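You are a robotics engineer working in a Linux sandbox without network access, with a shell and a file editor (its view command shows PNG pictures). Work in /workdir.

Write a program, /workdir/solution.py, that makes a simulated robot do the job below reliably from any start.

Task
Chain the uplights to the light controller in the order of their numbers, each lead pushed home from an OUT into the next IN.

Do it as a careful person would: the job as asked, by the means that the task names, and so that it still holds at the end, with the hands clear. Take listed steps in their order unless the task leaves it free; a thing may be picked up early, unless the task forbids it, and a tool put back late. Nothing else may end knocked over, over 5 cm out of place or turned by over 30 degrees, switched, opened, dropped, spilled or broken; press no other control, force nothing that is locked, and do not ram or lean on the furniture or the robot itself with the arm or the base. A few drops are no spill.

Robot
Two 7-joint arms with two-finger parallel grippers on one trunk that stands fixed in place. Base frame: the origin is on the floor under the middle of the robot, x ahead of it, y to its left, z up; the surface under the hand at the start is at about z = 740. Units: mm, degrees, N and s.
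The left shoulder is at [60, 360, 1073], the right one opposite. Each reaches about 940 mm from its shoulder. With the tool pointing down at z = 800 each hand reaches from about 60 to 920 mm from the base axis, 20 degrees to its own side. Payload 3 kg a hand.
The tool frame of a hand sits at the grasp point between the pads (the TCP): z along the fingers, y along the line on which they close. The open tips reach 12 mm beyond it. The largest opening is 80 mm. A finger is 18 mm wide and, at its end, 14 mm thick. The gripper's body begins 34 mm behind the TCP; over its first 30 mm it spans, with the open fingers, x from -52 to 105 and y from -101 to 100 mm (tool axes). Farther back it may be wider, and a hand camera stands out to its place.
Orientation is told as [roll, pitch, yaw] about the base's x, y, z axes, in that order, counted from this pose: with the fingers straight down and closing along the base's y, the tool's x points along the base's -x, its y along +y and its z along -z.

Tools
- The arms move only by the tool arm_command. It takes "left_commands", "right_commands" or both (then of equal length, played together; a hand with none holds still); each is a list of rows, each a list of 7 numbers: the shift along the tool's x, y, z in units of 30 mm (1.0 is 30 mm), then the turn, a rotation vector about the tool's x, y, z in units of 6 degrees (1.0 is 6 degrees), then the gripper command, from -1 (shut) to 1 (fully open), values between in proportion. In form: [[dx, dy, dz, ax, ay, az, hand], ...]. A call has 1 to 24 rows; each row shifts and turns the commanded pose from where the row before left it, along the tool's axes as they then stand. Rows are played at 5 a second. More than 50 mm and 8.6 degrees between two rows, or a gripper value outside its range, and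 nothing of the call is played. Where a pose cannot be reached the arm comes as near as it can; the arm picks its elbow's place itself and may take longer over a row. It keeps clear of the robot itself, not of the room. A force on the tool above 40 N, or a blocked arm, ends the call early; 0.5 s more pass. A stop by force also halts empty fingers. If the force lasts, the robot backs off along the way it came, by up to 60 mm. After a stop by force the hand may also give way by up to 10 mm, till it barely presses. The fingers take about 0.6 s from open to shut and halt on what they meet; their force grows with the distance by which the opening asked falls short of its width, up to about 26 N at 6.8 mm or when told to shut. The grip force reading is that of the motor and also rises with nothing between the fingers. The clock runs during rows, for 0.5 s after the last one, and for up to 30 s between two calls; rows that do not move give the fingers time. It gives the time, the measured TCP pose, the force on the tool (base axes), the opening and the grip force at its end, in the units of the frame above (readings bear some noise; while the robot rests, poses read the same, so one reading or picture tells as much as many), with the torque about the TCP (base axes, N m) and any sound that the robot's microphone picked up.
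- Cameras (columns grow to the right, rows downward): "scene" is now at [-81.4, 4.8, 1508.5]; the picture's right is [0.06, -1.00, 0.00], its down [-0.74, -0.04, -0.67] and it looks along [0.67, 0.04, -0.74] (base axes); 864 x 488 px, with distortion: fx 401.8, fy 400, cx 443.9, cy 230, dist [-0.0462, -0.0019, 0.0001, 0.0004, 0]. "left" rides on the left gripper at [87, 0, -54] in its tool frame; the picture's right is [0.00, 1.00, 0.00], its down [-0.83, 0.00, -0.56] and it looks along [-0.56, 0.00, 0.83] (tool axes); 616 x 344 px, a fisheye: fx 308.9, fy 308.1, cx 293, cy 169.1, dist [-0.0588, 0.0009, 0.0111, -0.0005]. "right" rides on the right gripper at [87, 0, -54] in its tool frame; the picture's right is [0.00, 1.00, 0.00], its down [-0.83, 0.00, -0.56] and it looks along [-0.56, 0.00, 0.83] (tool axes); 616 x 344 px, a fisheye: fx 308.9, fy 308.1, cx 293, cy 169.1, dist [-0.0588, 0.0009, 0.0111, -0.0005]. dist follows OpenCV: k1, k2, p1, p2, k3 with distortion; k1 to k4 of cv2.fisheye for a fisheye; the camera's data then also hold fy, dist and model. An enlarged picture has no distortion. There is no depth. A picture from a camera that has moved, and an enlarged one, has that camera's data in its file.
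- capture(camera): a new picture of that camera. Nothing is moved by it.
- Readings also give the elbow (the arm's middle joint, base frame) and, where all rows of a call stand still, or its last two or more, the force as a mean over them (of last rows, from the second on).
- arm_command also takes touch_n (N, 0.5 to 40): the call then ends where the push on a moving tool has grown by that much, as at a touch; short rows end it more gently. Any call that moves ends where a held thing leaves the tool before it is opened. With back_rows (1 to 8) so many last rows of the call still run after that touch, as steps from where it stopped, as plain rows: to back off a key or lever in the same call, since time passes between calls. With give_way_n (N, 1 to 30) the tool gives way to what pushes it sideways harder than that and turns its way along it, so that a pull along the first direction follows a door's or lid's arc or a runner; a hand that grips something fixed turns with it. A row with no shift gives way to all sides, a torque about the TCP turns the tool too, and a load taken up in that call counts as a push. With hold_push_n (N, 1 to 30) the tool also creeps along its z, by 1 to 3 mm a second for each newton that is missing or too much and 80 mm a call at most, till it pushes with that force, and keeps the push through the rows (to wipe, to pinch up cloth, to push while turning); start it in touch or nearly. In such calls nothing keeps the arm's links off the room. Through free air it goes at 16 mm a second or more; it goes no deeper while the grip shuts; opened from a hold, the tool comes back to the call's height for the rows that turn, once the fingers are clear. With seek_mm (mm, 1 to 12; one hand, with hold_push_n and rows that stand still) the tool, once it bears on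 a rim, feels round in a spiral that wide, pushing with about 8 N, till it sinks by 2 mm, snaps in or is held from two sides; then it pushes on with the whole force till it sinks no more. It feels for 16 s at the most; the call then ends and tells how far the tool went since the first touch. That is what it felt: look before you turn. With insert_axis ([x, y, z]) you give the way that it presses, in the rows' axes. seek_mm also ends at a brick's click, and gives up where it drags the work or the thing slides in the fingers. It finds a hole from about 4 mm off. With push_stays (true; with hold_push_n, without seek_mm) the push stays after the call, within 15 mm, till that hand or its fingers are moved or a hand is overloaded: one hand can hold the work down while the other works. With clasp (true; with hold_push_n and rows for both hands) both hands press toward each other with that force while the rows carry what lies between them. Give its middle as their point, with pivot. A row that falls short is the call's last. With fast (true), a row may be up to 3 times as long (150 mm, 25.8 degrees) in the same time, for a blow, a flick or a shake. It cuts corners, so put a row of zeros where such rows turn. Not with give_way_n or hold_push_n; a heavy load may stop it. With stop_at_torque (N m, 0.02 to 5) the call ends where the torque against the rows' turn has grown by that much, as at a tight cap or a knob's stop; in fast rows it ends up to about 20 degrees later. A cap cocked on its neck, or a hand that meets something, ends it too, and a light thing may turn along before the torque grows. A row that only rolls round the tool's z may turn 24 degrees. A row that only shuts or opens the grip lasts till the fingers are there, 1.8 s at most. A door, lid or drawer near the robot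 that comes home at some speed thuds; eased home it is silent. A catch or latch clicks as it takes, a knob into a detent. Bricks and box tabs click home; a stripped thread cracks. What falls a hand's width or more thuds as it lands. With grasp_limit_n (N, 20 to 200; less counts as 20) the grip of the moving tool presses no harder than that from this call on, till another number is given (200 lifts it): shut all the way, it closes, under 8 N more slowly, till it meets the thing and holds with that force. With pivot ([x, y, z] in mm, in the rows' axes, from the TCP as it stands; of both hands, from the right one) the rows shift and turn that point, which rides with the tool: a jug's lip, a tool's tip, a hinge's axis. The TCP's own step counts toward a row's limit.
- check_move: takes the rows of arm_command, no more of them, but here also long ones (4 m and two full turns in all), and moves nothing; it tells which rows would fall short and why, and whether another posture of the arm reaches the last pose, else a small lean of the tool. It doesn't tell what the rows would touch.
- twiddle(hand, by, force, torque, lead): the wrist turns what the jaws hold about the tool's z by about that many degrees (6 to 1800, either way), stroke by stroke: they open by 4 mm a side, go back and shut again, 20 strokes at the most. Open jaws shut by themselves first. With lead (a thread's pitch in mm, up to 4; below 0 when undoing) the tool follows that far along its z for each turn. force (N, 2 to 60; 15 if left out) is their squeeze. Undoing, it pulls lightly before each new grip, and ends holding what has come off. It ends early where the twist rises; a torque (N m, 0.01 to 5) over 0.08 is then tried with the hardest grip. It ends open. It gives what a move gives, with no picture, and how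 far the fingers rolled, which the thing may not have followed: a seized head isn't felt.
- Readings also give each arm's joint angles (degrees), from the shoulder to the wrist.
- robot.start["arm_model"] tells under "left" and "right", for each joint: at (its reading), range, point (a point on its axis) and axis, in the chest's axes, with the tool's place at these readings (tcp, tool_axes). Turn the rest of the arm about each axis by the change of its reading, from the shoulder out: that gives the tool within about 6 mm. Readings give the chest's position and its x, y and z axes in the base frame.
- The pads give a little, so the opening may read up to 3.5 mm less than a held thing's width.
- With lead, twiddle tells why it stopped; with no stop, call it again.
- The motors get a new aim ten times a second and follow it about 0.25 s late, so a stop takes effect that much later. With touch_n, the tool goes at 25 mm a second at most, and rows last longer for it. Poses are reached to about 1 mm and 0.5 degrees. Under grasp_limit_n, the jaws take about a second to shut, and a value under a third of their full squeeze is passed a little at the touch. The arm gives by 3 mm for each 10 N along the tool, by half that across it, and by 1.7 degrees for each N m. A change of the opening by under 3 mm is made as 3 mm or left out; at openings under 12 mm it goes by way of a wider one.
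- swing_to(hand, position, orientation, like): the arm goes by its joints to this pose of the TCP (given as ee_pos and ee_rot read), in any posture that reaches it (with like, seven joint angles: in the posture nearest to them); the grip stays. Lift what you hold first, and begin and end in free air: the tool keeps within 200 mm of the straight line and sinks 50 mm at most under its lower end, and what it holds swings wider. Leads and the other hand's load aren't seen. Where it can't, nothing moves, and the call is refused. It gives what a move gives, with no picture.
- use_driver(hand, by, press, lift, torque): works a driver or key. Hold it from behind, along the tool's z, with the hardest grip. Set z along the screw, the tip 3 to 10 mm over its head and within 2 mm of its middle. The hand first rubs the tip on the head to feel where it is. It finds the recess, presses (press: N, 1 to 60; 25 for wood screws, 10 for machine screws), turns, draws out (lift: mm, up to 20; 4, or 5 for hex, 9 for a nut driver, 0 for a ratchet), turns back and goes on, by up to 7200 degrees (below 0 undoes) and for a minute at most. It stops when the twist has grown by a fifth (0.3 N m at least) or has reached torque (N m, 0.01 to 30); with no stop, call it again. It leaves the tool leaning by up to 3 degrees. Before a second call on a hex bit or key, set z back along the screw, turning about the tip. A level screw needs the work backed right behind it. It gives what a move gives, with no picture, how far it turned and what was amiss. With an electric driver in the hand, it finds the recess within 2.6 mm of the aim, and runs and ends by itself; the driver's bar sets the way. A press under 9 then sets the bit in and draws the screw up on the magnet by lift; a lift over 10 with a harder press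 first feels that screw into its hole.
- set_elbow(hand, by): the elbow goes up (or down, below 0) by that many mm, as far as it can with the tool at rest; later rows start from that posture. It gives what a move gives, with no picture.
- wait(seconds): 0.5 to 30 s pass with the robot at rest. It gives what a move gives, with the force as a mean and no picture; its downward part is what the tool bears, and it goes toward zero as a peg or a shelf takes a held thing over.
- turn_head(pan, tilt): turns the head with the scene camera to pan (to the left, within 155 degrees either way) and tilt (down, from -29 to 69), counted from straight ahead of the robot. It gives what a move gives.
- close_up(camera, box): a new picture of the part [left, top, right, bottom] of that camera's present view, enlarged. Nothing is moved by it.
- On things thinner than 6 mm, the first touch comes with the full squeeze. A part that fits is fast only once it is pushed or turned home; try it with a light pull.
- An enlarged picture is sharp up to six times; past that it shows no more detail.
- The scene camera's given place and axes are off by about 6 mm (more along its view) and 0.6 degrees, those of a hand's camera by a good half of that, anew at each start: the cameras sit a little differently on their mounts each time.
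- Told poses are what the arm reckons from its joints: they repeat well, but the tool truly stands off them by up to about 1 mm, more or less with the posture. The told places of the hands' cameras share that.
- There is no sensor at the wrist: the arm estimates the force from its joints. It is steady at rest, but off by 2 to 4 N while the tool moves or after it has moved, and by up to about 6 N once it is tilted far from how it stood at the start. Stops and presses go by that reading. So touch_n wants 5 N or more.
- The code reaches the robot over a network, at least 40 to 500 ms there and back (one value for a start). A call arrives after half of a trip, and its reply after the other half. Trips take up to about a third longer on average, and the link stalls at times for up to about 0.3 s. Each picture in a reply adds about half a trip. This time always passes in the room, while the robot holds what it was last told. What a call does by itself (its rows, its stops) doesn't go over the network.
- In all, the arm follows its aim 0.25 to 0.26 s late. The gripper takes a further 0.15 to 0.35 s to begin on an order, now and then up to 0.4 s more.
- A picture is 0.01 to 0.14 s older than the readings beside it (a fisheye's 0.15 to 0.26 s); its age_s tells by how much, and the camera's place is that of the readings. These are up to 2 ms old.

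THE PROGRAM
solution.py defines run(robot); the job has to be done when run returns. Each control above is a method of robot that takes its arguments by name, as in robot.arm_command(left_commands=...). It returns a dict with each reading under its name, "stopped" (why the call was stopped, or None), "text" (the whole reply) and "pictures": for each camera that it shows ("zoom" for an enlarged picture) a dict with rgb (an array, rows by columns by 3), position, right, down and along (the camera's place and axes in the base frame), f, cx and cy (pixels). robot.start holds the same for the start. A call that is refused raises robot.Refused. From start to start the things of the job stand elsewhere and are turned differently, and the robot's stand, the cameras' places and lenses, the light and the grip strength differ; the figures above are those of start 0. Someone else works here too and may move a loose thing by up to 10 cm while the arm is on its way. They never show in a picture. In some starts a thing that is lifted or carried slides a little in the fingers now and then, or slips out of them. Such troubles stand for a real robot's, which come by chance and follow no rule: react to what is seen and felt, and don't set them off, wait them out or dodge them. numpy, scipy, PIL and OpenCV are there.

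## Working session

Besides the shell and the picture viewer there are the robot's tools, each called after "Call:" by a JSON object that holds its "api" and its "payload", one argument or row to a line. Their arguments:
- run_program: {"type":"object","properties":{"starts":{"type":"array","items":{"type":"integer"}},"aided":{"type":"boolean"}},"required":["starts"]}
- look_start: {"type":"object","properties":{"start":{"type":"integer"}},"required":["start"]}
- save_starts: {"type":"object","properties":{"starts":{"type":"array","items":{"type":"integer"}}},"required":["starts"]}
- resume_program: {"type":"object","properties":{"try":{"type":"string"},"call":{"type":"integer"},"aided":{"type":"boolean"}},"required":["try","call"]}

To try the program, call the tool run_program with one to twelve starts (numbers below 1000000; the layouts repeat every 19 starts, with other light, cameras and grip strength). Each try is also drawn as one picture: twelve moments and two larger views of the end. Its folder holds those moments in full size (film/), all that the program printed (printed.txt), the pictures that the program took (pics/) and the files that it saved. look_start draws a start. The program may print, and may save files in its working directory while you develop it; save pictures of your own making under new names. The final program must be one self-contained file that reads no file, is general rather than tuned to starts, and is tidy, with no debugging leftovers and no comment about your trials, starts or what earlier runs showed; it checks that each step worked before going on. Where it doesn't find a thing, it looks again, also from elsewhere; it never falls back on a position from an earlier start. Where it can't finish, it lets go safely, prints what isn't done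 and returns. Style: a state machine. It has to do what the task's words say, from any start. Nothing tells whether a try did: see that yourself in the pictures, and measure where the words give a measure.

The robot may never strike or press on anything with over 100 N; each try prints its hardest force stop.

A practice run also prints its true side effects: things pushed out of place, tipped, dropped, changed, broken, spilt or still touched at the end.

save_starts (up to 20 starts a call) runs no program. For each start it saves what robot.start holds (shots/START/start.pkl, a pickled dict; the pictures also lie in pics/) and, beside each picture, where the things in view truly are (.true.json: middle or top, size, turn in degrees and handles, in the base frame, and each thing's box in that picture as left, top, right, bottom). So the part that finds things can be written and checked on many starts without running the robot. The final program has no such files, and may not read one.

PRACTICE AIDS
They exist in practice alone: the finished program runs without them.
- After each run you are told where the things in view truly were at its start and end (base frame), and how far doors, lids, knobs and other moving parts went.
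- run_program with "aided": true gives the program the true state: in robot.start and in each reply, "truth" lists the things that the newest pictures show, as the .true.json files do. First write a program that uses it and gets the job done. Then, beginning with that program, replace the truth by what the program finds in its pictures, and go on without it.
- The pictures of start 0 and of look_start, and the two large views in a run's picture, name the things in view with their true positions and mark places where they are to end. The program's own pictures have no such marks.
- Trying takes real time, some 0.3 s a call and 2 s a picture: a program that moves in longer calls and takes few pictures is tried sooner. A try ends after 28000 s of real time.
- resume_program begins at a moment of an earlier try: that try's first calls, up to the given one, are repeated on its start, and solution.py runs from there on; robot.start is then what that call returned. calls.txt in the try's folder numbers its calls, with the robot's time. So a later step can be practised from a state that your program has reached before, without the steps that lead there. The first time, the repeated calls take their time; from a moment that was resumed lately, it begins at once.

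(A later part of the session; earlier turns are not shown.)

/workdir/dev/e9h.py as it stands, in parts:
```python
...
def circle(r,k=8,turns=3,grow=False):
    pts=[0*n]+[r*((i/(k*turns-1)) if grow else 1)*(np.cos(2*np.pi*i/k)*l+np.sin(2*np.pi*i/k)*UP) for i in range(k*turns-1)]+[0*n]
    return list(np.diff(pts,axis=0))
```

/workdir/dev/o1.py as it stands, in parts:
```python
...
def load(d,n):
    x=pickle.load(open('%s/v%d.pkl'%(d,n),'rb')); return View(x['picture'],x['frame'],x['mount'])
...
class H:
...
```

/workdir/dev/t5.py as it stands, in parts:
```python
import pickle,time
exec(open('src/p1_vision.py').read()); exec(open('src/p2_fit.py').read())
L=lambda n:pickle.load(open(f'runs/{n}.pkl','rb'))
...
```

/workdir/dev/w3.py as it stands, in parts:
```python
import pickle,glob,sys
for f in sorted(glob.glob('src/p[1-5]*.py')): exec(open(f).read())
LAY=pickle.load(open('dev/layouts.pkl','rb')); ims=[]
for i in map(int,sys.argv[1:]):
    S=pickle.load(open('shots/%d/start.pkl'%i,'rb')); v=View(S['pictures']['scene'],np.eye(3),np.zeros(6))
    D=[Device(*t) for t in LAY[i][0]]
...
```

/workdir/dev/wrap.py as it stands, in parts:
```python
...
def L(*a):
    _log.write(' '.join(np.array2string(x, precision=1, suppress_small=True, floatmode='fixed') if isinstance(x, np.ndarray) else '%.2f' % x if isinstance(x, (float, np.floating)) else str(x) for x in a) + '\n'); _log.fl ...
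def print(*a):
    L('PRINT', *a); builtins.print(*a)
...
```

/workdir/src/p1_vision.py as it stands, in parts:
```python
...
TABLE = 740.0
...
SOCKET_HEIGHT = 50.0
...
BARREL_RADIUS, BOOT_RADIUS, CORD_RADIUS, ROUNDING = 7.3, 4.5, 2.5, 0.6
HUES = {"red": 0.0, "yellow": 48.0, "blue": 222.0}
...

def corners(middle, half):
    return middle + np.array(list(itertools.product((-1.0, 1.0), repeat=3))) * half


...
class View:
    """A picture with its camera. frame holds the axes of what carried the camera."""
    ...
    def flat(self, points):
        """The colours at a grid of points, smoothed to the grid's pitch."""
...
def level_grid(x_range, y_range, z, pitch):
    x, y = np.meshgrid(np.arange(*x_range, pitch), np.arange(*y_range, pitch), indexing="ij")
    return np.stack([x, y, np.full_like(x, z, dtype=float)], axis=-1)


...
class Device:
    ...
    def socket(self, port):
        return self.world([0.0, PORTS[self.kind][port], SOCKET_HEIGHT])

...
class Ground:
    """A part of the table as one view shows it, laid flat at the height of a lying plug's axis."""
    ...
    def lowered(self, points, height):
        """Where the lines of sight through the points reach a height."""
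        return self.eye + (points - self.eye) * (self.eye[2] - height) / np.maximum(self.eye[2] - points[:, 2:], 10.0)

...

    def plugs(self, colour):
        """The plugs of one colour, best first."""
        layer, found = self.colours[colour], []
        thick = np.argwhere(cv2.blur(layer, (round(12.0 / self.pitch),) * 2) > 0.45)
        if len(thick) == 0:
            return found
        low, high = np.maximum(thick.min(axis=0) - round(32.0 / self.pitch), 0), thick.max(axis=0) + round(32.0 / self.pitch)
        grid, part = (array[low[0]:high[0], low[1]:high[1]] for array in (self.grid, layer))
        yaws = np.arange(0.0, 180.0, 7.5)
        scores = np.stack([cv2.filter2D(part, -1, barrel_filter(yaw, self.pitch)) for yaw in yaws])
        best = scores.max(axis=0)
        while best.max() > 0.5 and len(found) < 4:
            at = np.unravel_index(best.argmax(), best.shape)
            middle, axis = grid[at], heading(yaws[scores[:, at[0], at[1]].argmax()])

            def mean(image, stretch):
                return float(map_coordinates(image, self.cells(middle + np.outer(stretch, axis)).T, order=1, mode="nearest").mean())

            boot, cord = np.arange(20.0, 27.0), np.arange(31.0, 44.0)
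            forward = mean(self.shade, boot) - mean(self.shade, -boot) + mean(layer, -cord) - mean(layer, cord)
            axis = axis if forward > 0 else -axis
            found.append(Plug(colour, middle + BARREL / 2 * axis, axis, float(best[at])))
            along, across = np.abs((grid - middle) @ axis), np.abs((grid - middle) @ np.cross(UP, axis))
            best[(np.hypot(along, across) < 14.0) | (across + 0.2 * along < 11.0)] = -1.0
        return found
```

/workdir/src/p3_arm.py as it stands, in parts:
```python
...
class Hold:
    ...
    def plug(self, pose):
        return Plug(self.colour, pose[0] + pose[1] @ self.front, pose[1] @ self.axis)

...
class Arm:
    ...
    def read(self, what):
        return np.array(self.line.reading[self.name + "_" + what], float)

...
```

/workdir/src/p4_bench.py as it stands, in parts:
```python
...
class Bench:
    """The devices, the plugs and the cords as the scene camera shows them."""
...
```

View /workdir/start0/pics/000_scene.png

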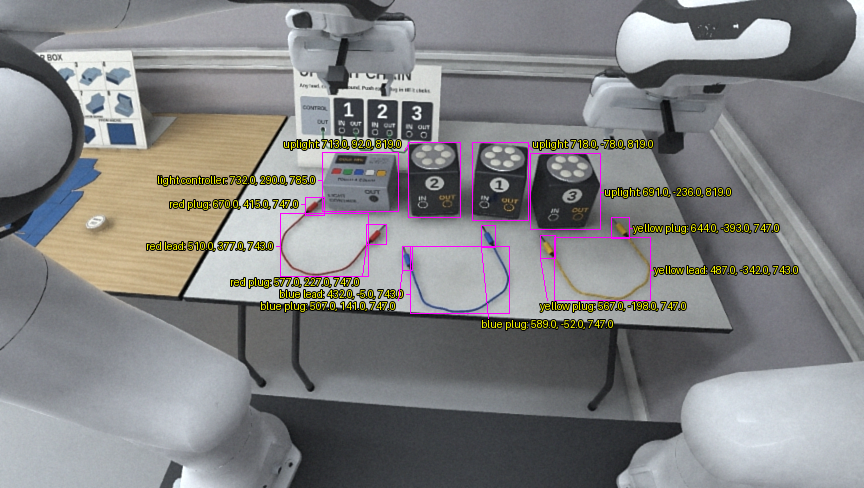

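```bash
cd /workdir; cat > dev/w4.py <<'E'
import pickle,glob,sys
for f in sorted(glob.glob('src/p[1-5]*.py')): exec(open(f).read())
LAY=pickle.load(open('dev/layouts.pkl','rb')); ims=[]
for i in map(int,sys.argv[1:]):
    S=pickle.load(open('shots/%d/start.pkl'%i,'rb')); v=View(S['pictures']['scene'],np.eye(3),np.zeros(6))
    D=[Device(*t) for t in LAY[i][0]]
    if len(D)<4: D+=[Device('uplight',D[1].origin-[0,155*k,0],0) for k in (1,2)]
    m=D[2].origin; p=1.25; x0,y0=m[0]-370,m[1]-480
    g=level_grid((x0,x0+480),(y0,y0+1000),744.,p)[::-1,::-1]
    a=np.uint8(np.clip(v.flat(g)/v.tint*1.15,0,255))[:,:,::-1].copy()
    px=lambda P:np.int32([(a.shape[1]-1-(q[1]-y0)/p,a.shape[0]-1-(q[0]-x0)/p) for q in P])
    C,U2,U1,U3=D
    for (d,e),col in(((C,U1),(0,0,255)),((U1,U2),(255,0,0)),((U2,U3),(0,200,255))):
        A=d.socket('OUT')-44*d.inward; B=e.socket('IN')-44*e.inward; t=np.linspace(0,1,40)[:,None]
        for k in range(20,400,4):
            c=(1-t)**3*A+3*(1-t)**2*t*(A-k*d.inward)+3*(1-t)*t*t*(B-k*e.inward)+t**3*B
            if np.linalg.norm(np.diff(c,axis=0),axis=1).sum()>425: break
        for q in px(c): cv2.circle(a,tuple(map(int,q)),1,col,-1)
    cv2.putText(a,str(i),(4,16),0,.6,(0,255,0),2); ims.append(a)
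while len(ims)%2: ims.append(0*ims[0])
cv2.imwrite('v/a.png',np.vstack([np.hstack(ims[i:i+2]) for i in range(0,len(ims),2)]))
E
python3 dev/w4.py 2 3 8 11 1 4; cp v/a.png v/b.png; python3 dev/w4.py 5 6 13 15 10 7
```

```text
(no output)
```

View /workdir/v/b.png

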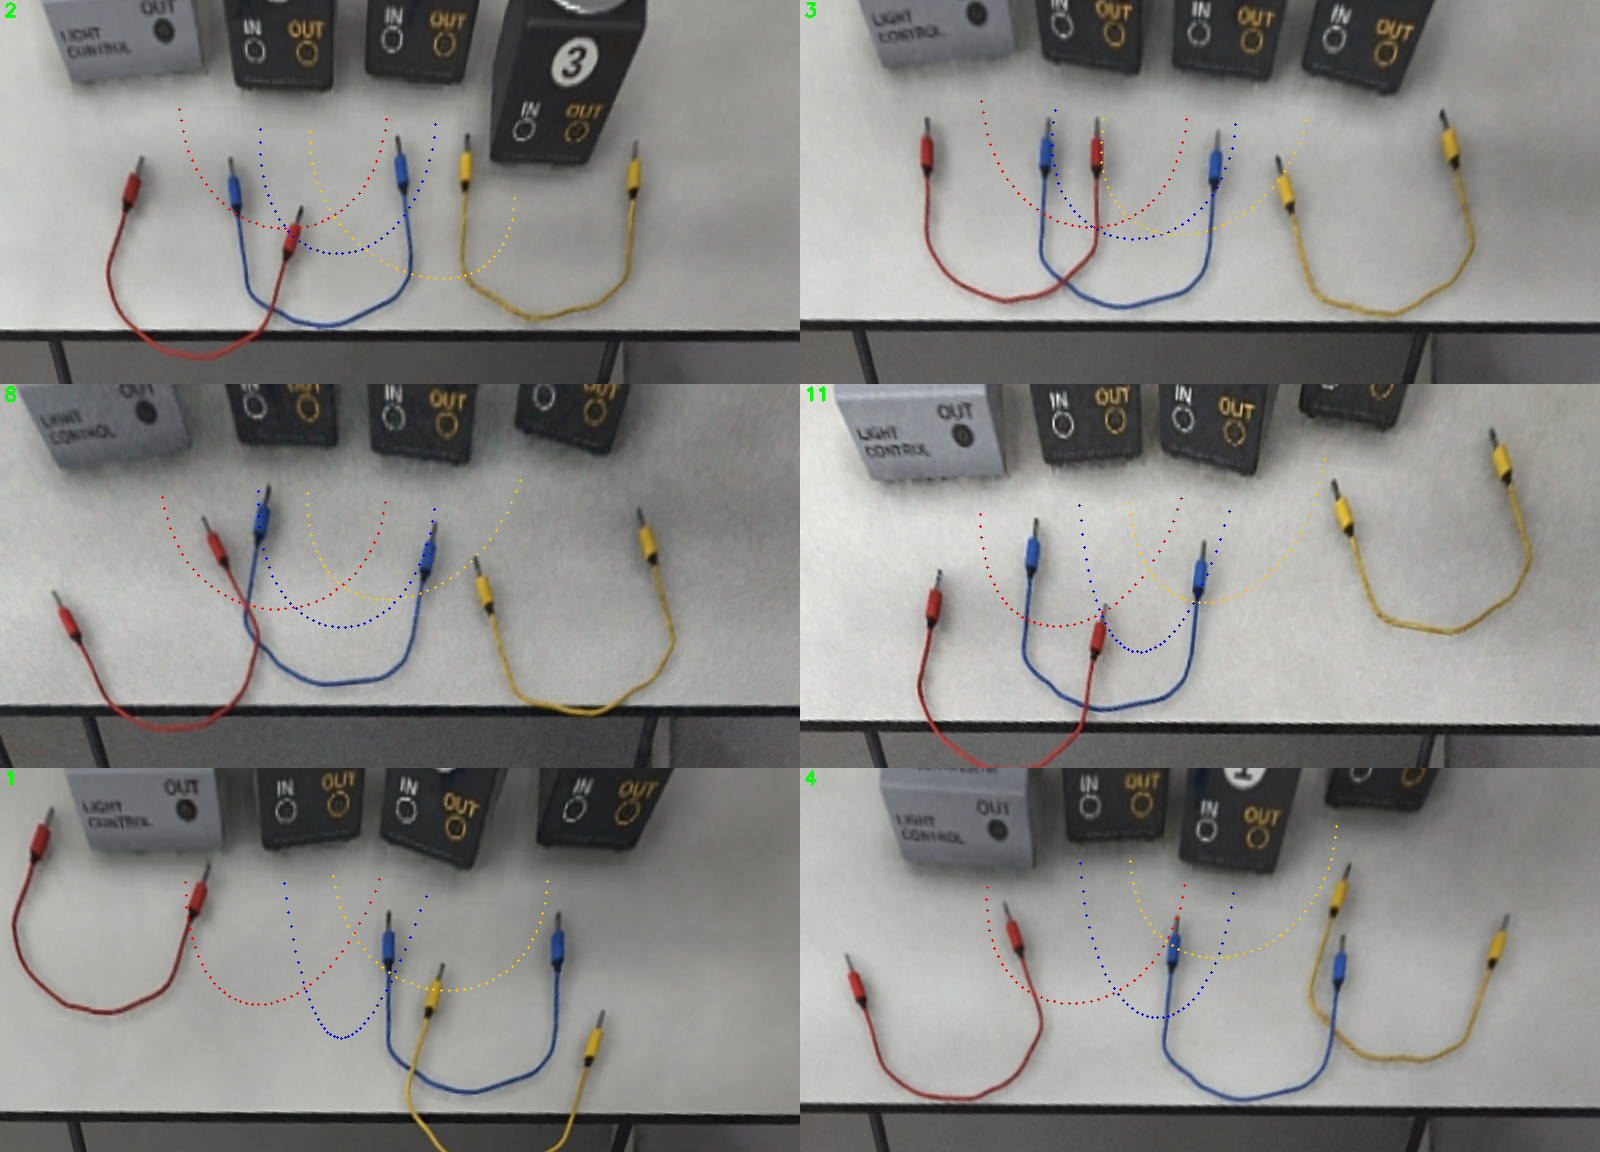

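View /workdir/v/a.png

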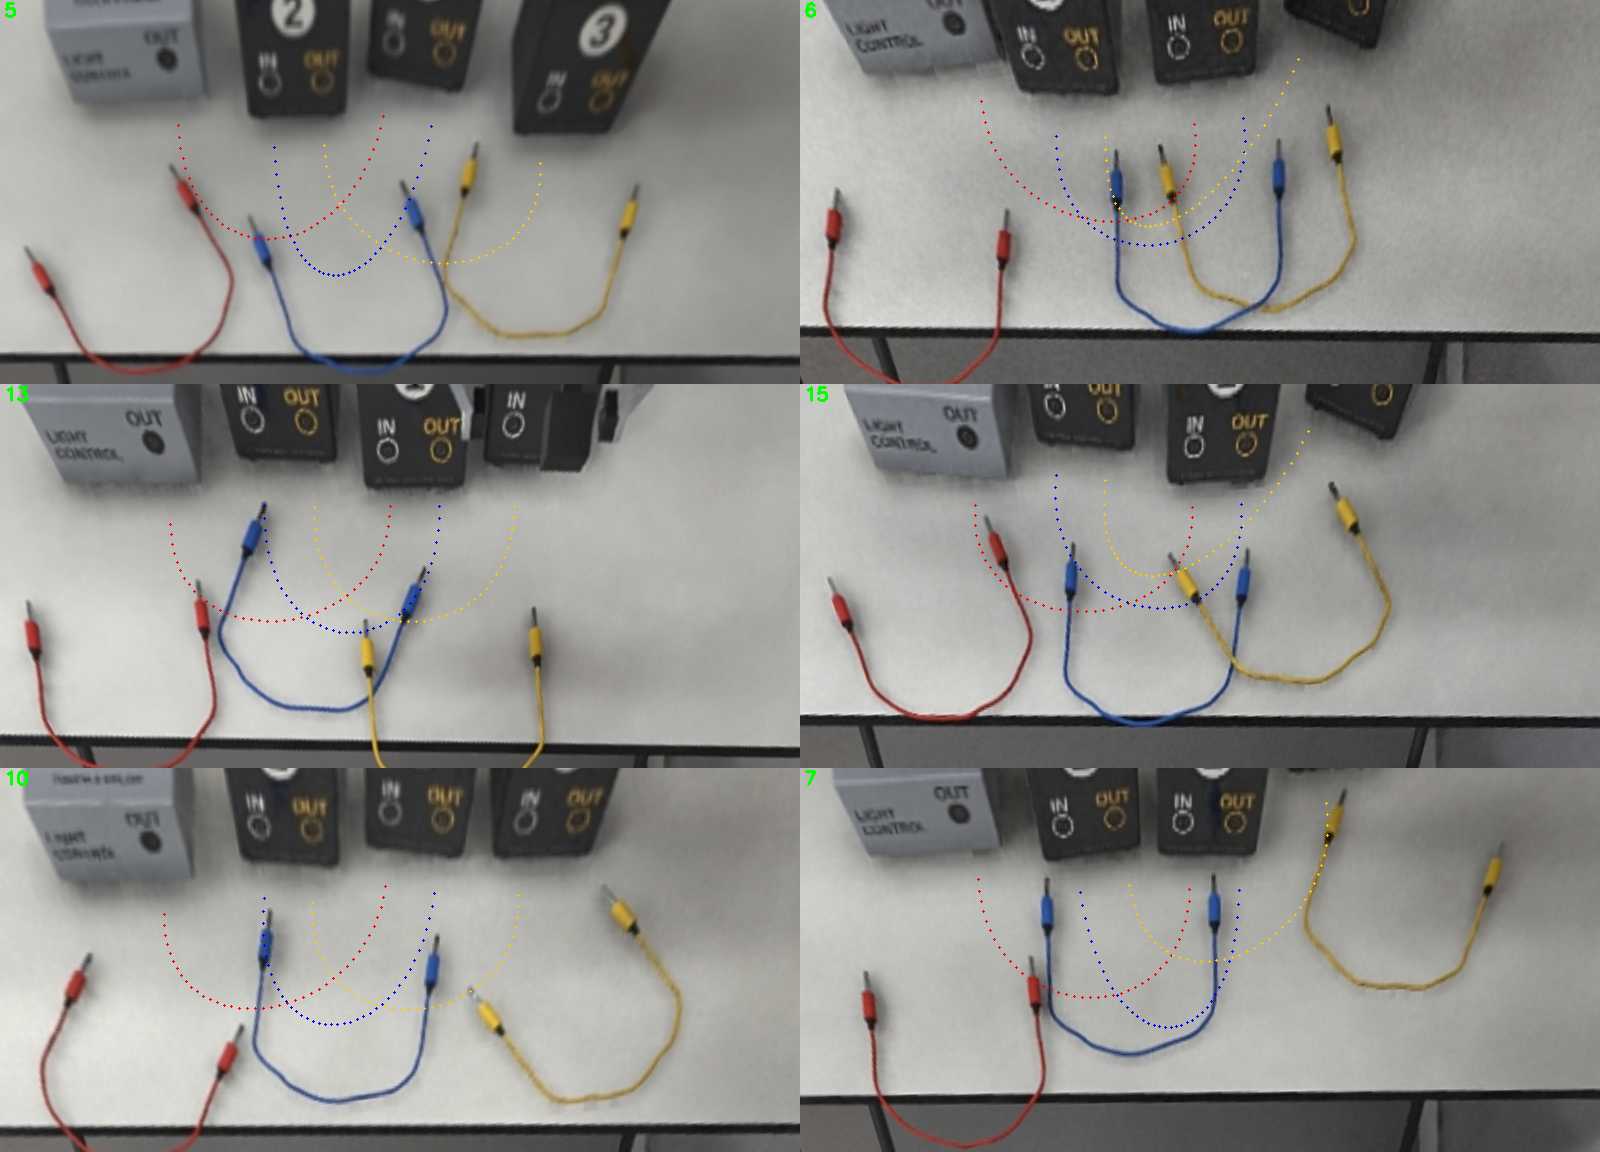

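```bash
cd /workdir; cat dev/mv.py dev/lg.sh; grep -nE "^==|view" runs/019_start0/log.txt | awk '/==/{s=$2" "$6" "$7" "$8" "$9} /view/{printf "%s[%s] ", $3, s}' | fold -w 220; ls runs/019_start0 | head -20; ls runs/019_start0/film
```

```text
import sys,cv2,numpy as np
# mv.py DIR cols width n... : montage of views (n or n:x0,y0,x1,y1)
d,cols,sz=sys.argv[1],int(sys.argv[2]),int(sys.argv[3]); ims=[]
for n in sys.argv[4:]:
    k,_,box=n.partition(':'); a=cv2.imread('/workdir/runs/%s/v%s.jpg'%(d,k))
    if box: x0,y0,x1,y1=map(int,box.split(',')); a=a[y0:y1,x0:x1]
    elif a.shape[1]==864: a=a[40:400,200:680]
    s=sz/a.shape[1]; a=cv2.resize(a,None,fx=s,fy=s,interpolation=cv2.INTER_AREA if s<1 else cv2.INTER_CUBIC)[:,:sz]
    cv2.putText(a,k,(4,16),0,.5,(0,255,0),1); ims.append(a)
rows=[]
for i in range(0,len(ims),cols):
    r=ims[i:i+cols]; h=max(a.shape[0] for a in r); o=np.zeros((h,cols*sz,3),np.uint8)
    for j,a in enumerate(r): o[:a.shape[0],j*sz:j*sz+a.shape[1]]=a
    rows.append(o)
cv2.imwrite('/workdir/v/a.png',np.vstack(rows))
#!/bin/sh
# lg.sh DIR from to : compact log
grep -v '^   view\|^   loose\|^   edge.*plugged \[\]' /workdir/runs/$1/log.txt | sed 's/tilt 90//g; s/| prior.*//; s/ cpu .*//; s/ score [0-9.]*//; s/the force on the tool changed by as much as was asked.*/touch/; s/  */ /g' | cut -c1-190 | sed -n "${2:-1},${3:-9999}p"
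1[survey    ] 2[survey    ] 3[calibrate    ] 4[calibrate    ] 5[calibrate    ] 6[calibrate    ] 7[calibrate    ] 8[calibrate    ] 9[calibrate    ] 10[calibrate    ] 11[survey    ] 12[survey    ] 13[inspect left (0, 'OUT'
) red] 14[aim left (0, 'OUT') red] 15[survey    ] 16[survey    ] 17[inspect left (1, 'IN') red] 18[aim left (1, 'IN') red] 19[survey    ] 20[survey    ] 21[inspect right (1, 'OUT') blue] 22[aim right (1, 'OUT') blue] 23[
survey    ] 24[survey    ] 25[inspect left (2, 'IN') blue] 26[survey    ] 27[survey    ] 28[inspect left (2, 'IN') blue] 29[aim left (2, 'IN') blue] 30[survey    ] 31[survey    ] 32[inspect right (3, 'IN') yellow] 33[sur
vey    ] 34[survey    ] 35[inspect right (2, 'OUT') yellow] 36[aim right (2, 'OUT') yellow] 37[survey    ] 38[survey    ] 39[inspect right (3, 'IN') yellow] 40[aim right (3, 'IN') yellow] 41[survey    ] 42[survey    ] calls.txt
film
film.png
log.txt
pics
printed.txt
solution.py
state0.pkl
state126.pkl
state142.pkl
state179.pkl
state197.pkl
state230.pkl
state261.pkl
state33.pkl
state61.pkl
state91.pkl
v1.jpg
v1.pkl
v10.jpg
00_0s.png
01_25s.png
02_50s.png
03_76s.png
04_101s.png
05_132s.png
06_166s.png
07_210s.png
08_263s.png
09_326s.png
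10_411s.png
11_497s.png
```

```bash
cd /workdir; python3 dev/mv.py 019_start0 3 500 11 15 19 23 26 30 33 37 41
```

```text
(no output)
```

View /workdir/v/a.png

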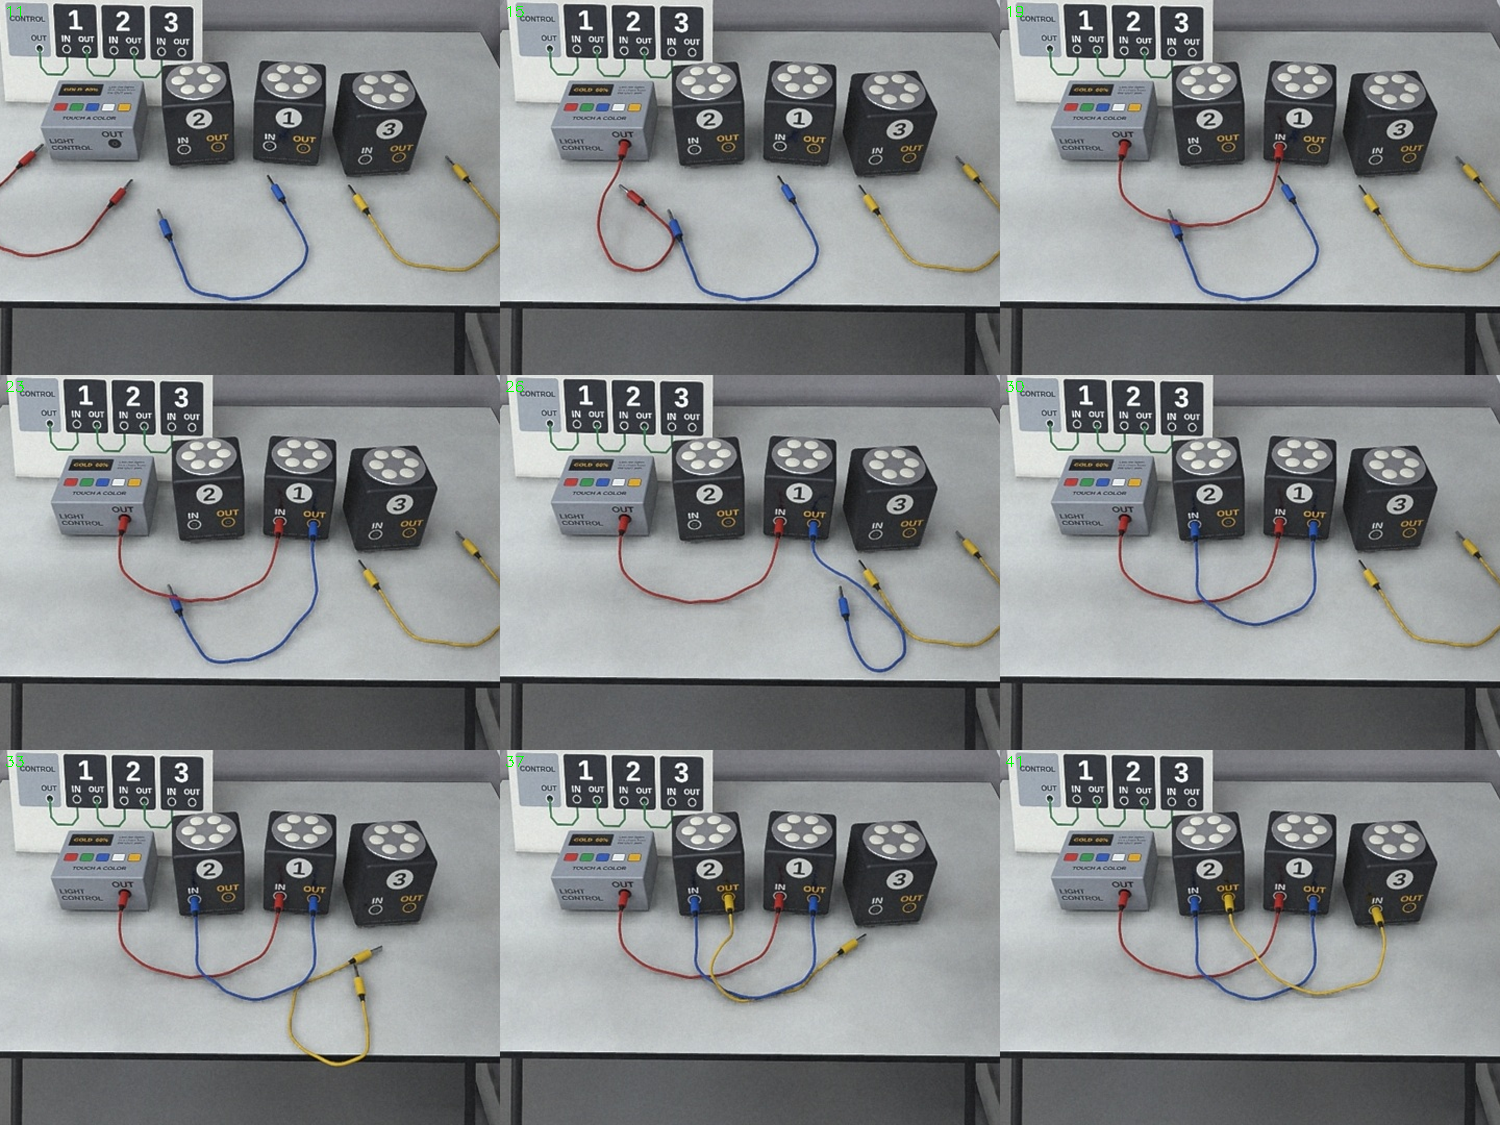

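```bash
cd /workdir; for r in 020_start4 020_start6; do grep -nE "^==|view" runs/$r/log.txt | awk '/==/{s=$2" "$8$9} /view/{printf "%s[%s] ", $3, s}' | sed 's/\[survey \]/s/g; s/\[calibrate \]/c/g' | fold -w 220; echo; done; python3 dev/mv.py 020_start4 4 390 15 17 19 23; cp v/a.png v/b.png;  python3 dev/mv.py 020_start6 4 390 15 17 19 23; python3 -c "
import cv2,numpy as np
cv2.imwrite('v/a.png',np.vstack([cv2.imread('v/b.png'),cv2.imread('v/a.png')]))"
```

```text
1s 2s 3c 4c 5c 6c 7c 8c 9c 10c 11s 12s 13[inspect 'OUT')red] 14[aim 'OUT')red] 15s 16s 17[inspect 'IN')red] 18[aim 'IN')red] 19s 20s 21[inspect 'OUT')blue] 22s 23s 24[inspect 'OUT')blue] 25[aim 'OUT')blue] 26s 27s 28[ins
pect 'IN')blue] 29s 30s 31[inspect 'OUT')blue] 32s 33s 34[inspect 'OUT')blue] 35s 36s 37[inspect 'OUT')blue] 38[aim 'OUT')blue] 39s 40s 41[take_again 'OUT')blue] 42s 43s 44[inspect 'IN')blue] 45s 46s 47s 48[inspect 'IN')
blue] 49s 50s 51s 52[inspect 'IN')blue] 53s 54s 55s 56[inspect 'IN')blue] 57s 58s 59s 60[inspect 'IN')blue] 61s 62s 63s 64[inspect 'IN')blue] 65s 66s 67s 68[inspect 'IN')blue] 69s 70s 71s 72s 73s 74s 75s 76s 77s 78s 79s 
80s 
1s 2s 3c 4c 5c 6c 7c 8c 9c 10c 11s 12s 13[inspect 'OUT')red] 14[aim 'OUT')red] 15s 16s 17[inspect 'IN')red] 18[aim 'IN')red] 19s 20s 21[inspect 'OUT')blue] 22[aim 'OUT')blue] 23s 24s 25[inspect 'IN')blue] 26s ins 27s 28s
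 ins 29s 30s ins 31s 32s ins 33s 34s ins 35s 36s ins 37s 38s ins 39s 40s ins 41s 42s ins 43s 44s ins 45s 46s ins 47s 48s ins 49s 50s ins 51s 52s ins 53s 54s ins 
```

View /workdir/v/a.png

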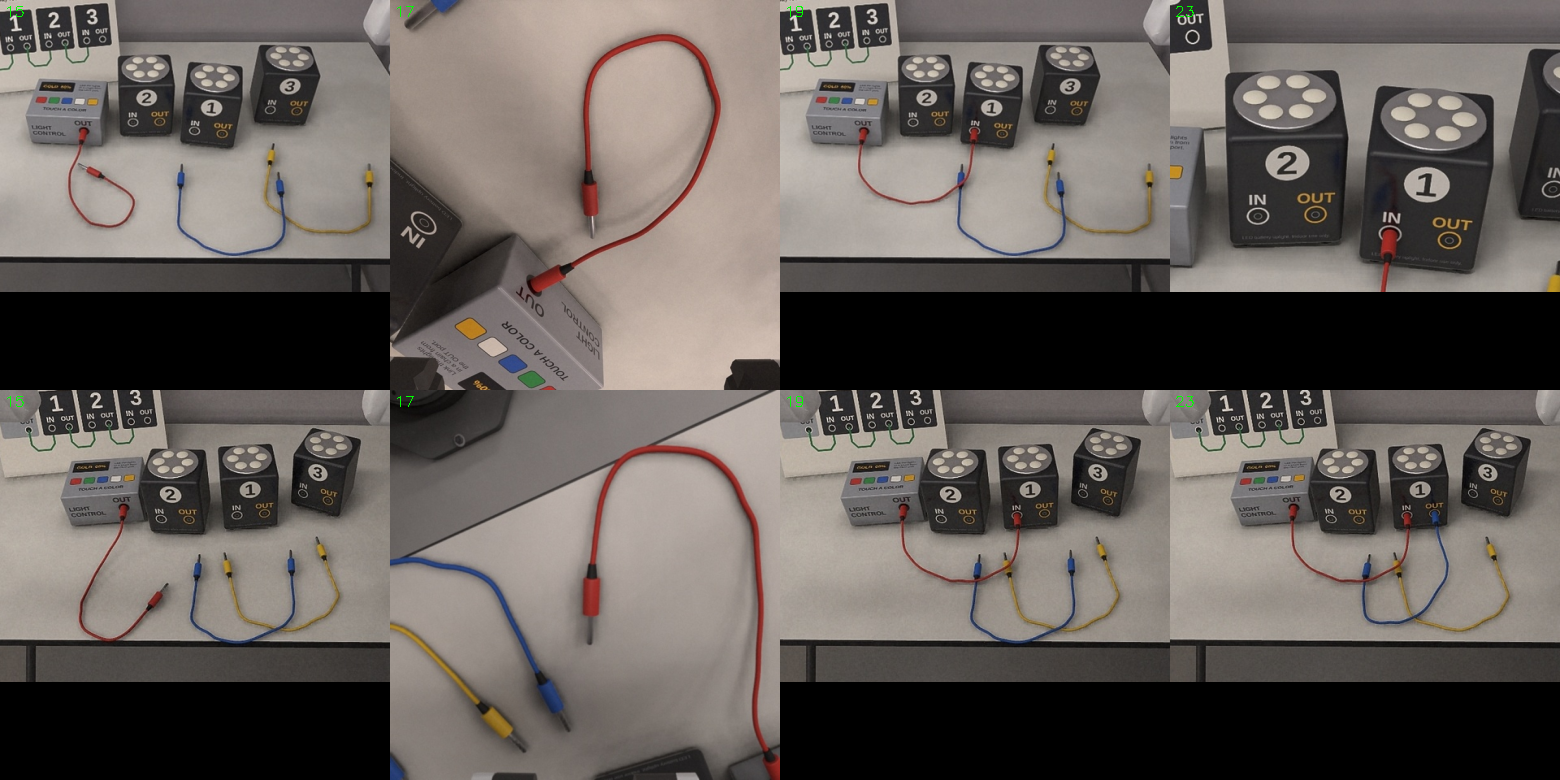

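```bash
cd /workdir; dev/lg.sh 020_start6 | grep -n "" | awk -F: '$1>=88 && $1<=125' | cut -c1-200; ls runs/020_start6/film; sed -n '118,142p' runs/020_start6/calls.txt | cut -c1-150
```

```text
88: roll_and_twist 0.00 12.00 clear 19.98
89: #109 d 13.26 off [ 0.4 -0.0] F [2.9 0.3 1.0] op 13.50 err [ 0.6 2.2 -1.9] yaw 0.1 | err [2.2 0.9] yaw -0.1
90:== push #109 t 214.80 right (1, 'OUT') blue J [84, 70, -56, 99, 82, 28, -18] op 13.50
91: #110 d 15.92 off [0.3 0.8] F [ 0.8 -3.9 1.2] err [ 1.1 1.3 -0.9] yaw 0.1 | err [2.2 0.9] yaw -0.1
92: #111 d 17.41 off [0.2 0.6] F [ 1.7 -3.1 2.5] err [ 0.6 1.5 -1.2] yaw 0.1 | err [2.2 0.9] yaw -0.1
93: #112 d 18.91 off [0.4 0.4] F [ 9.3 -3.1 -2.0] op 13.50 err [ 1.1 1.8 -1.5] yaw 0.2 | err [2.2 0.9] yaw -0.1
94: #113 d 21.96 off [0.2 1.1] F [ 3.8 -5.2 2.8] op 13.50 err [ 1.2 2. -0.8] yaw 0.3 | err [2.2 0.9] yaw -0.1
95: #114 d 24.66 off [0.5 1.0] F [ 3.4 -1.4 -0.6] op 13.50 err [ 1.8 1.5 -0.9] yaw 0.2 | err [2.2 0.9] yaw -0.1
96: #115 d 27.66 off [0.4 1.0] F [ 4.5 -2.4 0.5] op 13.50 err [ 1.8 1.8 -0.9] yaw 0.3 | err [2.2 0.9] yaw -0.1
97: ! arm_command #116 None snap
98: #116 d 29.90 off [0.4 1.1] F [ 6.0 -4.6 -1.0] err [ 2.1 2. -0.7] yaw 0.3 | err [2.2 0.9] yaw -0.1
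99:== let_go #116 t 231.20 right (1, 'OUT') blue J [78, 66, -51, 96, 73, 24, -15] op 13.70
100:== survey #118 t 235.70
101: swing right [ 380.0 -211.5 1200.0] J [6, -39, 14, 134, 9, 84, 16] off [0] dt 3.40
102: devices 0:[726, 365] 7.2 () 1:[712, 32] 7.0 () 2:[694, 199] -1.3 () 3:[774, -115] -23.4 ()
103: edge [414.6 125.8 740.1] wall -471.48 plugged [((0, 'OUT'), 'red', 0.75, 1.1), ((1, 'IN'), 'red', 0.85, 1.3), ((1, 'OUT'), 'blue', 0.91, -0.5)]
104:== plan #122 t 240.30
105: roll_and_twist 0.00 12.00 clear 37.64
106: posture L 25.54 3
107:== inspect #122 t 240.30 left (2, 'IN') blue J [1, -44, 2, 139, 1, 85, 2] op 23.80
108: swing left [ 565.9 142.5 1010.0] J [93, 42, -84, 112, 44, 80, -8] off [3, 44, 138] dt 12.20
109: fit_plug [598.1 142.8 747.3] -2.61 share 0.84 moved [ 0.7 -1.2 -0.0] pitch -0.00 dyaw -2.61 err [ 1.1 0.2 -0.7] yaw 0.4 
110: best_grasp None [(True, 0, 14), (True, 0, 14), (True, 0, 14), (True, 0, 14), (True, 0, 14)]
111: best_grasp [576.1 143.8 747.3] -2.61 0.00 14.60 cost 0.00 gap 3.12 clear 48.30
112: free_spot [613.1 22.8 747.3] -2.52
113: shifting True lifting 2 place [591.1 23.8 753.8]
114:== take #125 t 253.60 left (2, 'IN') blue J [93, 42, -84, 112, 44, 80, -8] op 23.80
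115:== lay_down #130 t 262.80 left (2, 'IN') blue J [88, 52, -65, 123, 65, 52, -20] op 13.80
116: ! arm_command #133 stopped in row 8 (left hand): touch
117:== let_go #133 t 268.80 left (2, 'IN') blue J [82, 64, -56, 103, 67, 53, -7] op 13.70
118:== survey #135 t 273.30
119: swing left [ 380.0 340.0 1200.0] J [1, -44, 2, 138, 1, 85, 2] off [0] dt 3.60
120:PRINT Setback in survey: not all devices are in view
121:== recover #138 t 278.20
122:== survey #138 t 278.20
123:PRINT Setback in survey: not all devices are in view
124:== recover #141 t 283.10
125:== survey #141 t 283.10
00_0s.png
01_20s.png
02_45s.png
03_87s.png
04_114s.png
05_150s.png
06_192s.png
07_240s.png
08_283s.png
09_312s.png
10_331s.png
11_346s.png
118 235.7 s arm_command
119 236.9 s arm_command
120 240.3 s swing_to
121 240.5 s close_up
122 244.4 s close_up
123 252.5 s swing_to
124 253.6 s arm_command
125 253.8 s close_up
126 257.0 s arm_command
127 258.1 s arm_command
128 259.8 s arm_command
129 261.1 s arm_command
130 262.8 s arm_command
131 265.6 s arm_command
132 266.6 s arm_command
133 268.8 s arm_command
134 270.8 s arm_command
135 273.3 s arm_command
136 274.6 s arm_command
137 278.2 s swing_to
138 278.5 s close_up
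139 283.1 s turn_head
140 283.3 s capture
141 283.7 s close_up
142 288.5 s turn_head
```

```bash
cd /workdir
cp -r src /tmp/src_020; cat dev/o1.py; echo ------; cat dev/k3.py; echo; cat dev/o4.py; python3 -c "
import pickle; L=pickle.load(open('dev/layouts.pkl','rb')); print(L[0])"
```

```text
import pickle,glob,time
for f in sorted(glob.glob('src/p[1-6]*.py')): exec(open(f).read())
def load(d,n):
    x=pickle.load(open('%s/v%d.pkl'%(d,n),'rb')); return View(x['picture'],x['frame'],x['mount'])
class R:
    Refused=KeyError
    start=pickle.load(open('shots/0/start.pkl','rb'))
class H:
    def __init__(s,*v): s.v=list(v)
    def look(s,*a): return s.v.pop(0)
if __name__=='__main__':
  d='runs/017_start0'
  for a in (11,15,19):
    j=Job(R); t=time.time(); j.bench=b=Bench(H(load(d,a),load(d,a+1)),None,None); print('bench',time.time()-t,b.wall.y,{k:b.gap(k) for k in b.plugged})
    j.snapped={(0,'OUT')}; t=time.time(); s=j.plan(); e=j.errand; print(s.__name__,e.socket,e.arm.name,np.round(e.posture),e.shifting,e.roll,e.twist,time.time()-t)
    if s==j.inspect:
      for sh in (False,True):
        e.shifting=sh; cord=cord_from(e.plug,b.cords[e.plug.colour]); t=time.time()
        e.choose_grasp(cord,others_among(b.cords,e.plug,cord),[]); print('  ',e.grasp.pose[0].round(),e.place[0].round(),[p[0].round() for p in e.lifting],e.arm.linkage.room_along(np.array(e.posture),[e.arm.overview(e.plug)]+e.way()),time.time()-t)
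      print([(p[0].round(),p[1][:,2].round(2)) for p in e.grasp.shedding(np.array([e.plug.at(-5.)]*5))])
------
import pickle,glob,time
for f in sorted(glob.glob('src/p[1-5]*.py')): exec(open(f).read())
S=pickle.load(open('shots/0/start.pkl','rb')); K={h:Linkage(S['arm_model'][h],np.array(S['chest position'])) for h in HANDS}
for q in(): pass
LAY=pickle.load(open('dev/layouts.pkl','rb')); rest=np.array([0,-30,0,147,0,63,0.]); h=proper_hold('red')
def sp(k,pose):
    w=pose[0]-207*pose[1][:,2]-k.shoulder; a=w@pose[1][:,2]; return 717-np.hypot(a,length(w-a*pose[1][:,2])-88)
t=time.time()
for i in range(19):
    T,P=LAY[i]; D=[Device(*T[k]) for k in (0,2,1,3)]
    for s,c,sd in(((0,'OUT'),'red',1),((1,'IN'),'red',-1),((1,'OUT'),'blue',-1),((2,'IN'),'blue',1),((2,'OUT'),'yellow',1),((3,'IN'),'yellow',-1)):
        pl=[p for p in P if p[0]==c]
        if len(pl)<2: continue
        _,f,y=max(pl,key=lambda p:sd*p[1][1]); d=D[s[0]]; seat=Plug('',d.socket(s[1]),d.inward)
        roll,tw=roll_and_twist(h,seat,[x for x in D if x is not d]); g=h.pose(f,y)
        path=[at_height((f-25*heading(y),hand_axes(y,-12)),980),at_height(g,930),g,at_height(g,825),h.pose(d.world([-85,0,100]),d.yaw),h.pose(seat.front,d.yaw,roll-tw),h.pose(seat.front,d.yaw,roll+tw)]
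        line='%2d %s %s y%4d yaw%4d roll%4d'%(i,s,c[0],f[1],y,roll)
        for n,k in K.items():
            r=min(sp(k,p) for p in path[1:])
            if r<5: line+=' | %s -'%n[0]; continue
            room,q=k.best_posture(path,rest); line+=' | %s reach %3d room %3d'%(n[0],r,room)
            if q:
                F=[k.forward(rest+u*(np.array(q)-rest))[0][0] for u in np.linspace(0,1,11)]
                line+=' %s'%(str(np.round(q).astype(int).tolist()).replace(' ',''))
        print(line)
print(time.time()-t)

exec(open('dev/o1.py').read().split("if __name__")[0])
import sys
for n in sys.argv[2:]:
    v=load(sys.argv[1],int(n))
    print(n,[(k[0],d.origin[:2].round().tolist(),d.yaw,round(float(d.score),2)) for k,c in(('controller',2),('uplight',4)) for d in find_devices(v,k,count=c)])
([('controller', array([662., 290., 740.]), 0.0), ('uplight', array([650.96586552,  84.38316604, 740.        ]), 7.0), ('uplight', array([655.84238154, -71.46697105, 740.        ]), -6.0), ('uplight', array([ 628.84238154, -242.53302895,  740.        ]), 6.0)], [('red', array([676.29155832, 411.93140197, 747.        ]), -26.0), ('red', array([583.29155832, 223.93140197, 747.        ]), -26.0), ('blue', array([513.44353397, 143.7351179 , 747.        ]), 23.0), ('blue', array([595.44353397, -49.2648821 , 747.        ]), 23.0), ('yellow', array([ 573.53506299, -195.49142435,  747.        ]), 21.0), ('yellow', array([ 650.53506299, -390.49142435,  747.        ]), 21.0)])
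```

```bash
cd /workdir; python3 - <<'E'
import re
def sub(path, old, new, count=1):
    s=open(path).read(); assert s.count(old)>=1, (path, old[:60]); open(path,'w').write(s.replace(old,new,count))
p='src/p1_vision.py'
sub(p,'''def corners(middle, half):''','''def apart(points, others):
    """Seen from above: how far each point is from the nearest of the others."""
    return cdist(points[:, :2], np.reshape(others, (-1, 3))[:, :2]).min(axis=1, initial=999.0)


def corners(middle, half):''')
sub(p,'''    def plugs(self, colour):
        """The plugs of one colour, best first."""''','''    def raised(self, points, plugged):
        """The points of a cord at the height that it has where it hangs from these plugs."""
        for _ in range(2):
            height = np.interp(apart(points, [plug.tail for plug in plugged]), (40.0, 200.0, 300.0), (SOCKET_HEIGHT, 22.0, CORD_RADIUS))
            points = self.lowered(points, TABLE + height[:, None])
        return points

    def upper(self, colours, plugs):
        """Which of two leads lies on top where their cords come closest."""
        cords = apart(self.grid.reshape(-1, 3), [plug.middle for plug in plugs]).reshape(self.shade.shape) > 24.0
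        both = np.prod([cv2.GaussianBlur(self.colours[colour] * cords, (0, 0), 5.0 / self.pitch) for colour in colours], axis=0)
        return max(colours, key=lambda colour: (self.colours[colour] * (both / both.max(initial=1e-9)) ** 8).sum())

    def plugs(self, colour):
        """The plugs of one colour, best first."""''')
E
cat > dev/o5.py <<'E'
exec(open('dev/o1.py').read().split("if __name__")[0])
LAY=pickle.load(open('dev/layouts.pkl','rb'))
for i,pair in ((2,'rb'),(3,'rb'),(8,'rb'),(11,'rb'),(1,'by'),(4,'by'),(5,'by'),(6,'by'),(13,'by'),(15,'by')):
    S=pickle.load(open('shots/%d/start.pkl'%i,'rb')); v=View(S['pictures']['scene'],np.eye(3),np.zeros(6))
    D=[Device(*t) for t in LAY[i][0]]; m=D[1].origin
    g=Ground(v,(m[0]-380,m[0]+100),(m[1]-650,m[1]+450),D,2.0)
    cs=[c for c in HUES if c[0] in pair]; P=[p for c in cs for p in g.plugs(c)[:2]]
    cords = apart(g.grid.reshape(-1, 3), [plug.middle for plug in P]).reshape(g.shade.shape) > 24.0
    both = np.prod([cv2.GaussianBlur(g.colours[colour] * cords, (0, 0), 5.0 / g.pitch) for colour in cs], axis=0)
    w=(both/both.max())**8
    print(i,g.upper(cs,P),[round(float((g.colours[c]*w).sum()/w.sum()),2) for c in cs],round(float(both.max()),3))
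for d,n in (('020_start4',11),('020_start6',11),('020_start6',19),('018_start3',11)):
    try: b=Bench(H(load('runs/'+d,n),load('runs/'+d,n+1)),None,None)
    except Exception as e: print(d,e); continue
    m=b.devices[2].origin; g=Ground(load('runs/'+d,n),(m[0]-380,m[0]+100),(m[1]-650,m[1]+450),b.devices,2.0)
    cs=['red','blue'] if '3' in d else ['blue','yellow']; P=[p for c in cs for p in b.loose[c]]
    cords = apart(g.grid.reshape(-1, 3), [plug.middle for plug in P]).reshape(g.shade.shape) > 24.0
    both = np.prod([cv2.GaussianBlur(g.colours[colour] * cords, (0, 0), 5.0 / g.pitch) for colour in cs], axis=0)
    w=(both/both.max())**8
    print(d,g.upper(cs,P),[round(float((g.colours[c]*w).sum()/w.sum()),2) for c in cs],round(float(both.max()),3))
E
python3 dev/o5.py
```

```text
2 blue [0.06, 0.07] 0.013
3 blue [0.03, 0.05] 0.011
8 red [0.03, 0.02] 0.021
11 blue [0.09, 0.12] 0.023
1 yellow [0.11, 0.1] 0.024
4 yellow [0.09, 0.01] 0.016
5 yellow [0.01, 0.0] 0.004
6 yellow [0.09, 0.02] 0.025
13 yellow [0.1, 0.07] 0.035
15 yellow [0.07, 0.06] 0.028
020_start4 yellow [0.05, 0.23] 0.048
020_start6 yellow [0.09, 0.28] 0.067
020_start6 yellow [0.12, 0.3] 0.069
018_start3 [Errno 2] No such file or directory: 'runs/018_start3/v11.pkl'
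```

```bash
cd /workdir; cat > dev/o6.py <<'E'
exec(open('dev/o1.py').read().split("if __name__")[0])
rows=[]
for d,n in (('020_start4',11),('020_start6',11)):
    b=Bench(H(load('runs/'+d,n),load('runs/'+d,n+1)),None,None); v=load('runs/'+d,n)
    a,c=b.cords['blue'],b.cords['yellow']; ap=apart(a,c)+1000*(apart(a,[p.middle for k in b.loose.values() for p in k])<30); m=a[ap.argmin()]
    g=Ground(v,(m[0]-60,m[0]+60),(m[1]-60,m[1]+60),b.devices,0.5)
    im=np.uint8(np.clip(v.flat(g.grid),0,255))[::-1,::-1,::-1]
    L=np.uint8(255*np.stack([g.colours['blue'],g.colours['yellow'],g.colours['yellow']],-1))[::-1,::-1]
    rows+= [im,L]; print(v.focal, m)
cv2.imwrite('v/a.png',np.hstack(rows))
E
python3 dev/o6.py
```

```text
[578.9 578.9] [ 518.14504218 -278.14060201  742.5       ]
[576.2 576.2] [441.11413369 -19.52018574 742.5       ]
```

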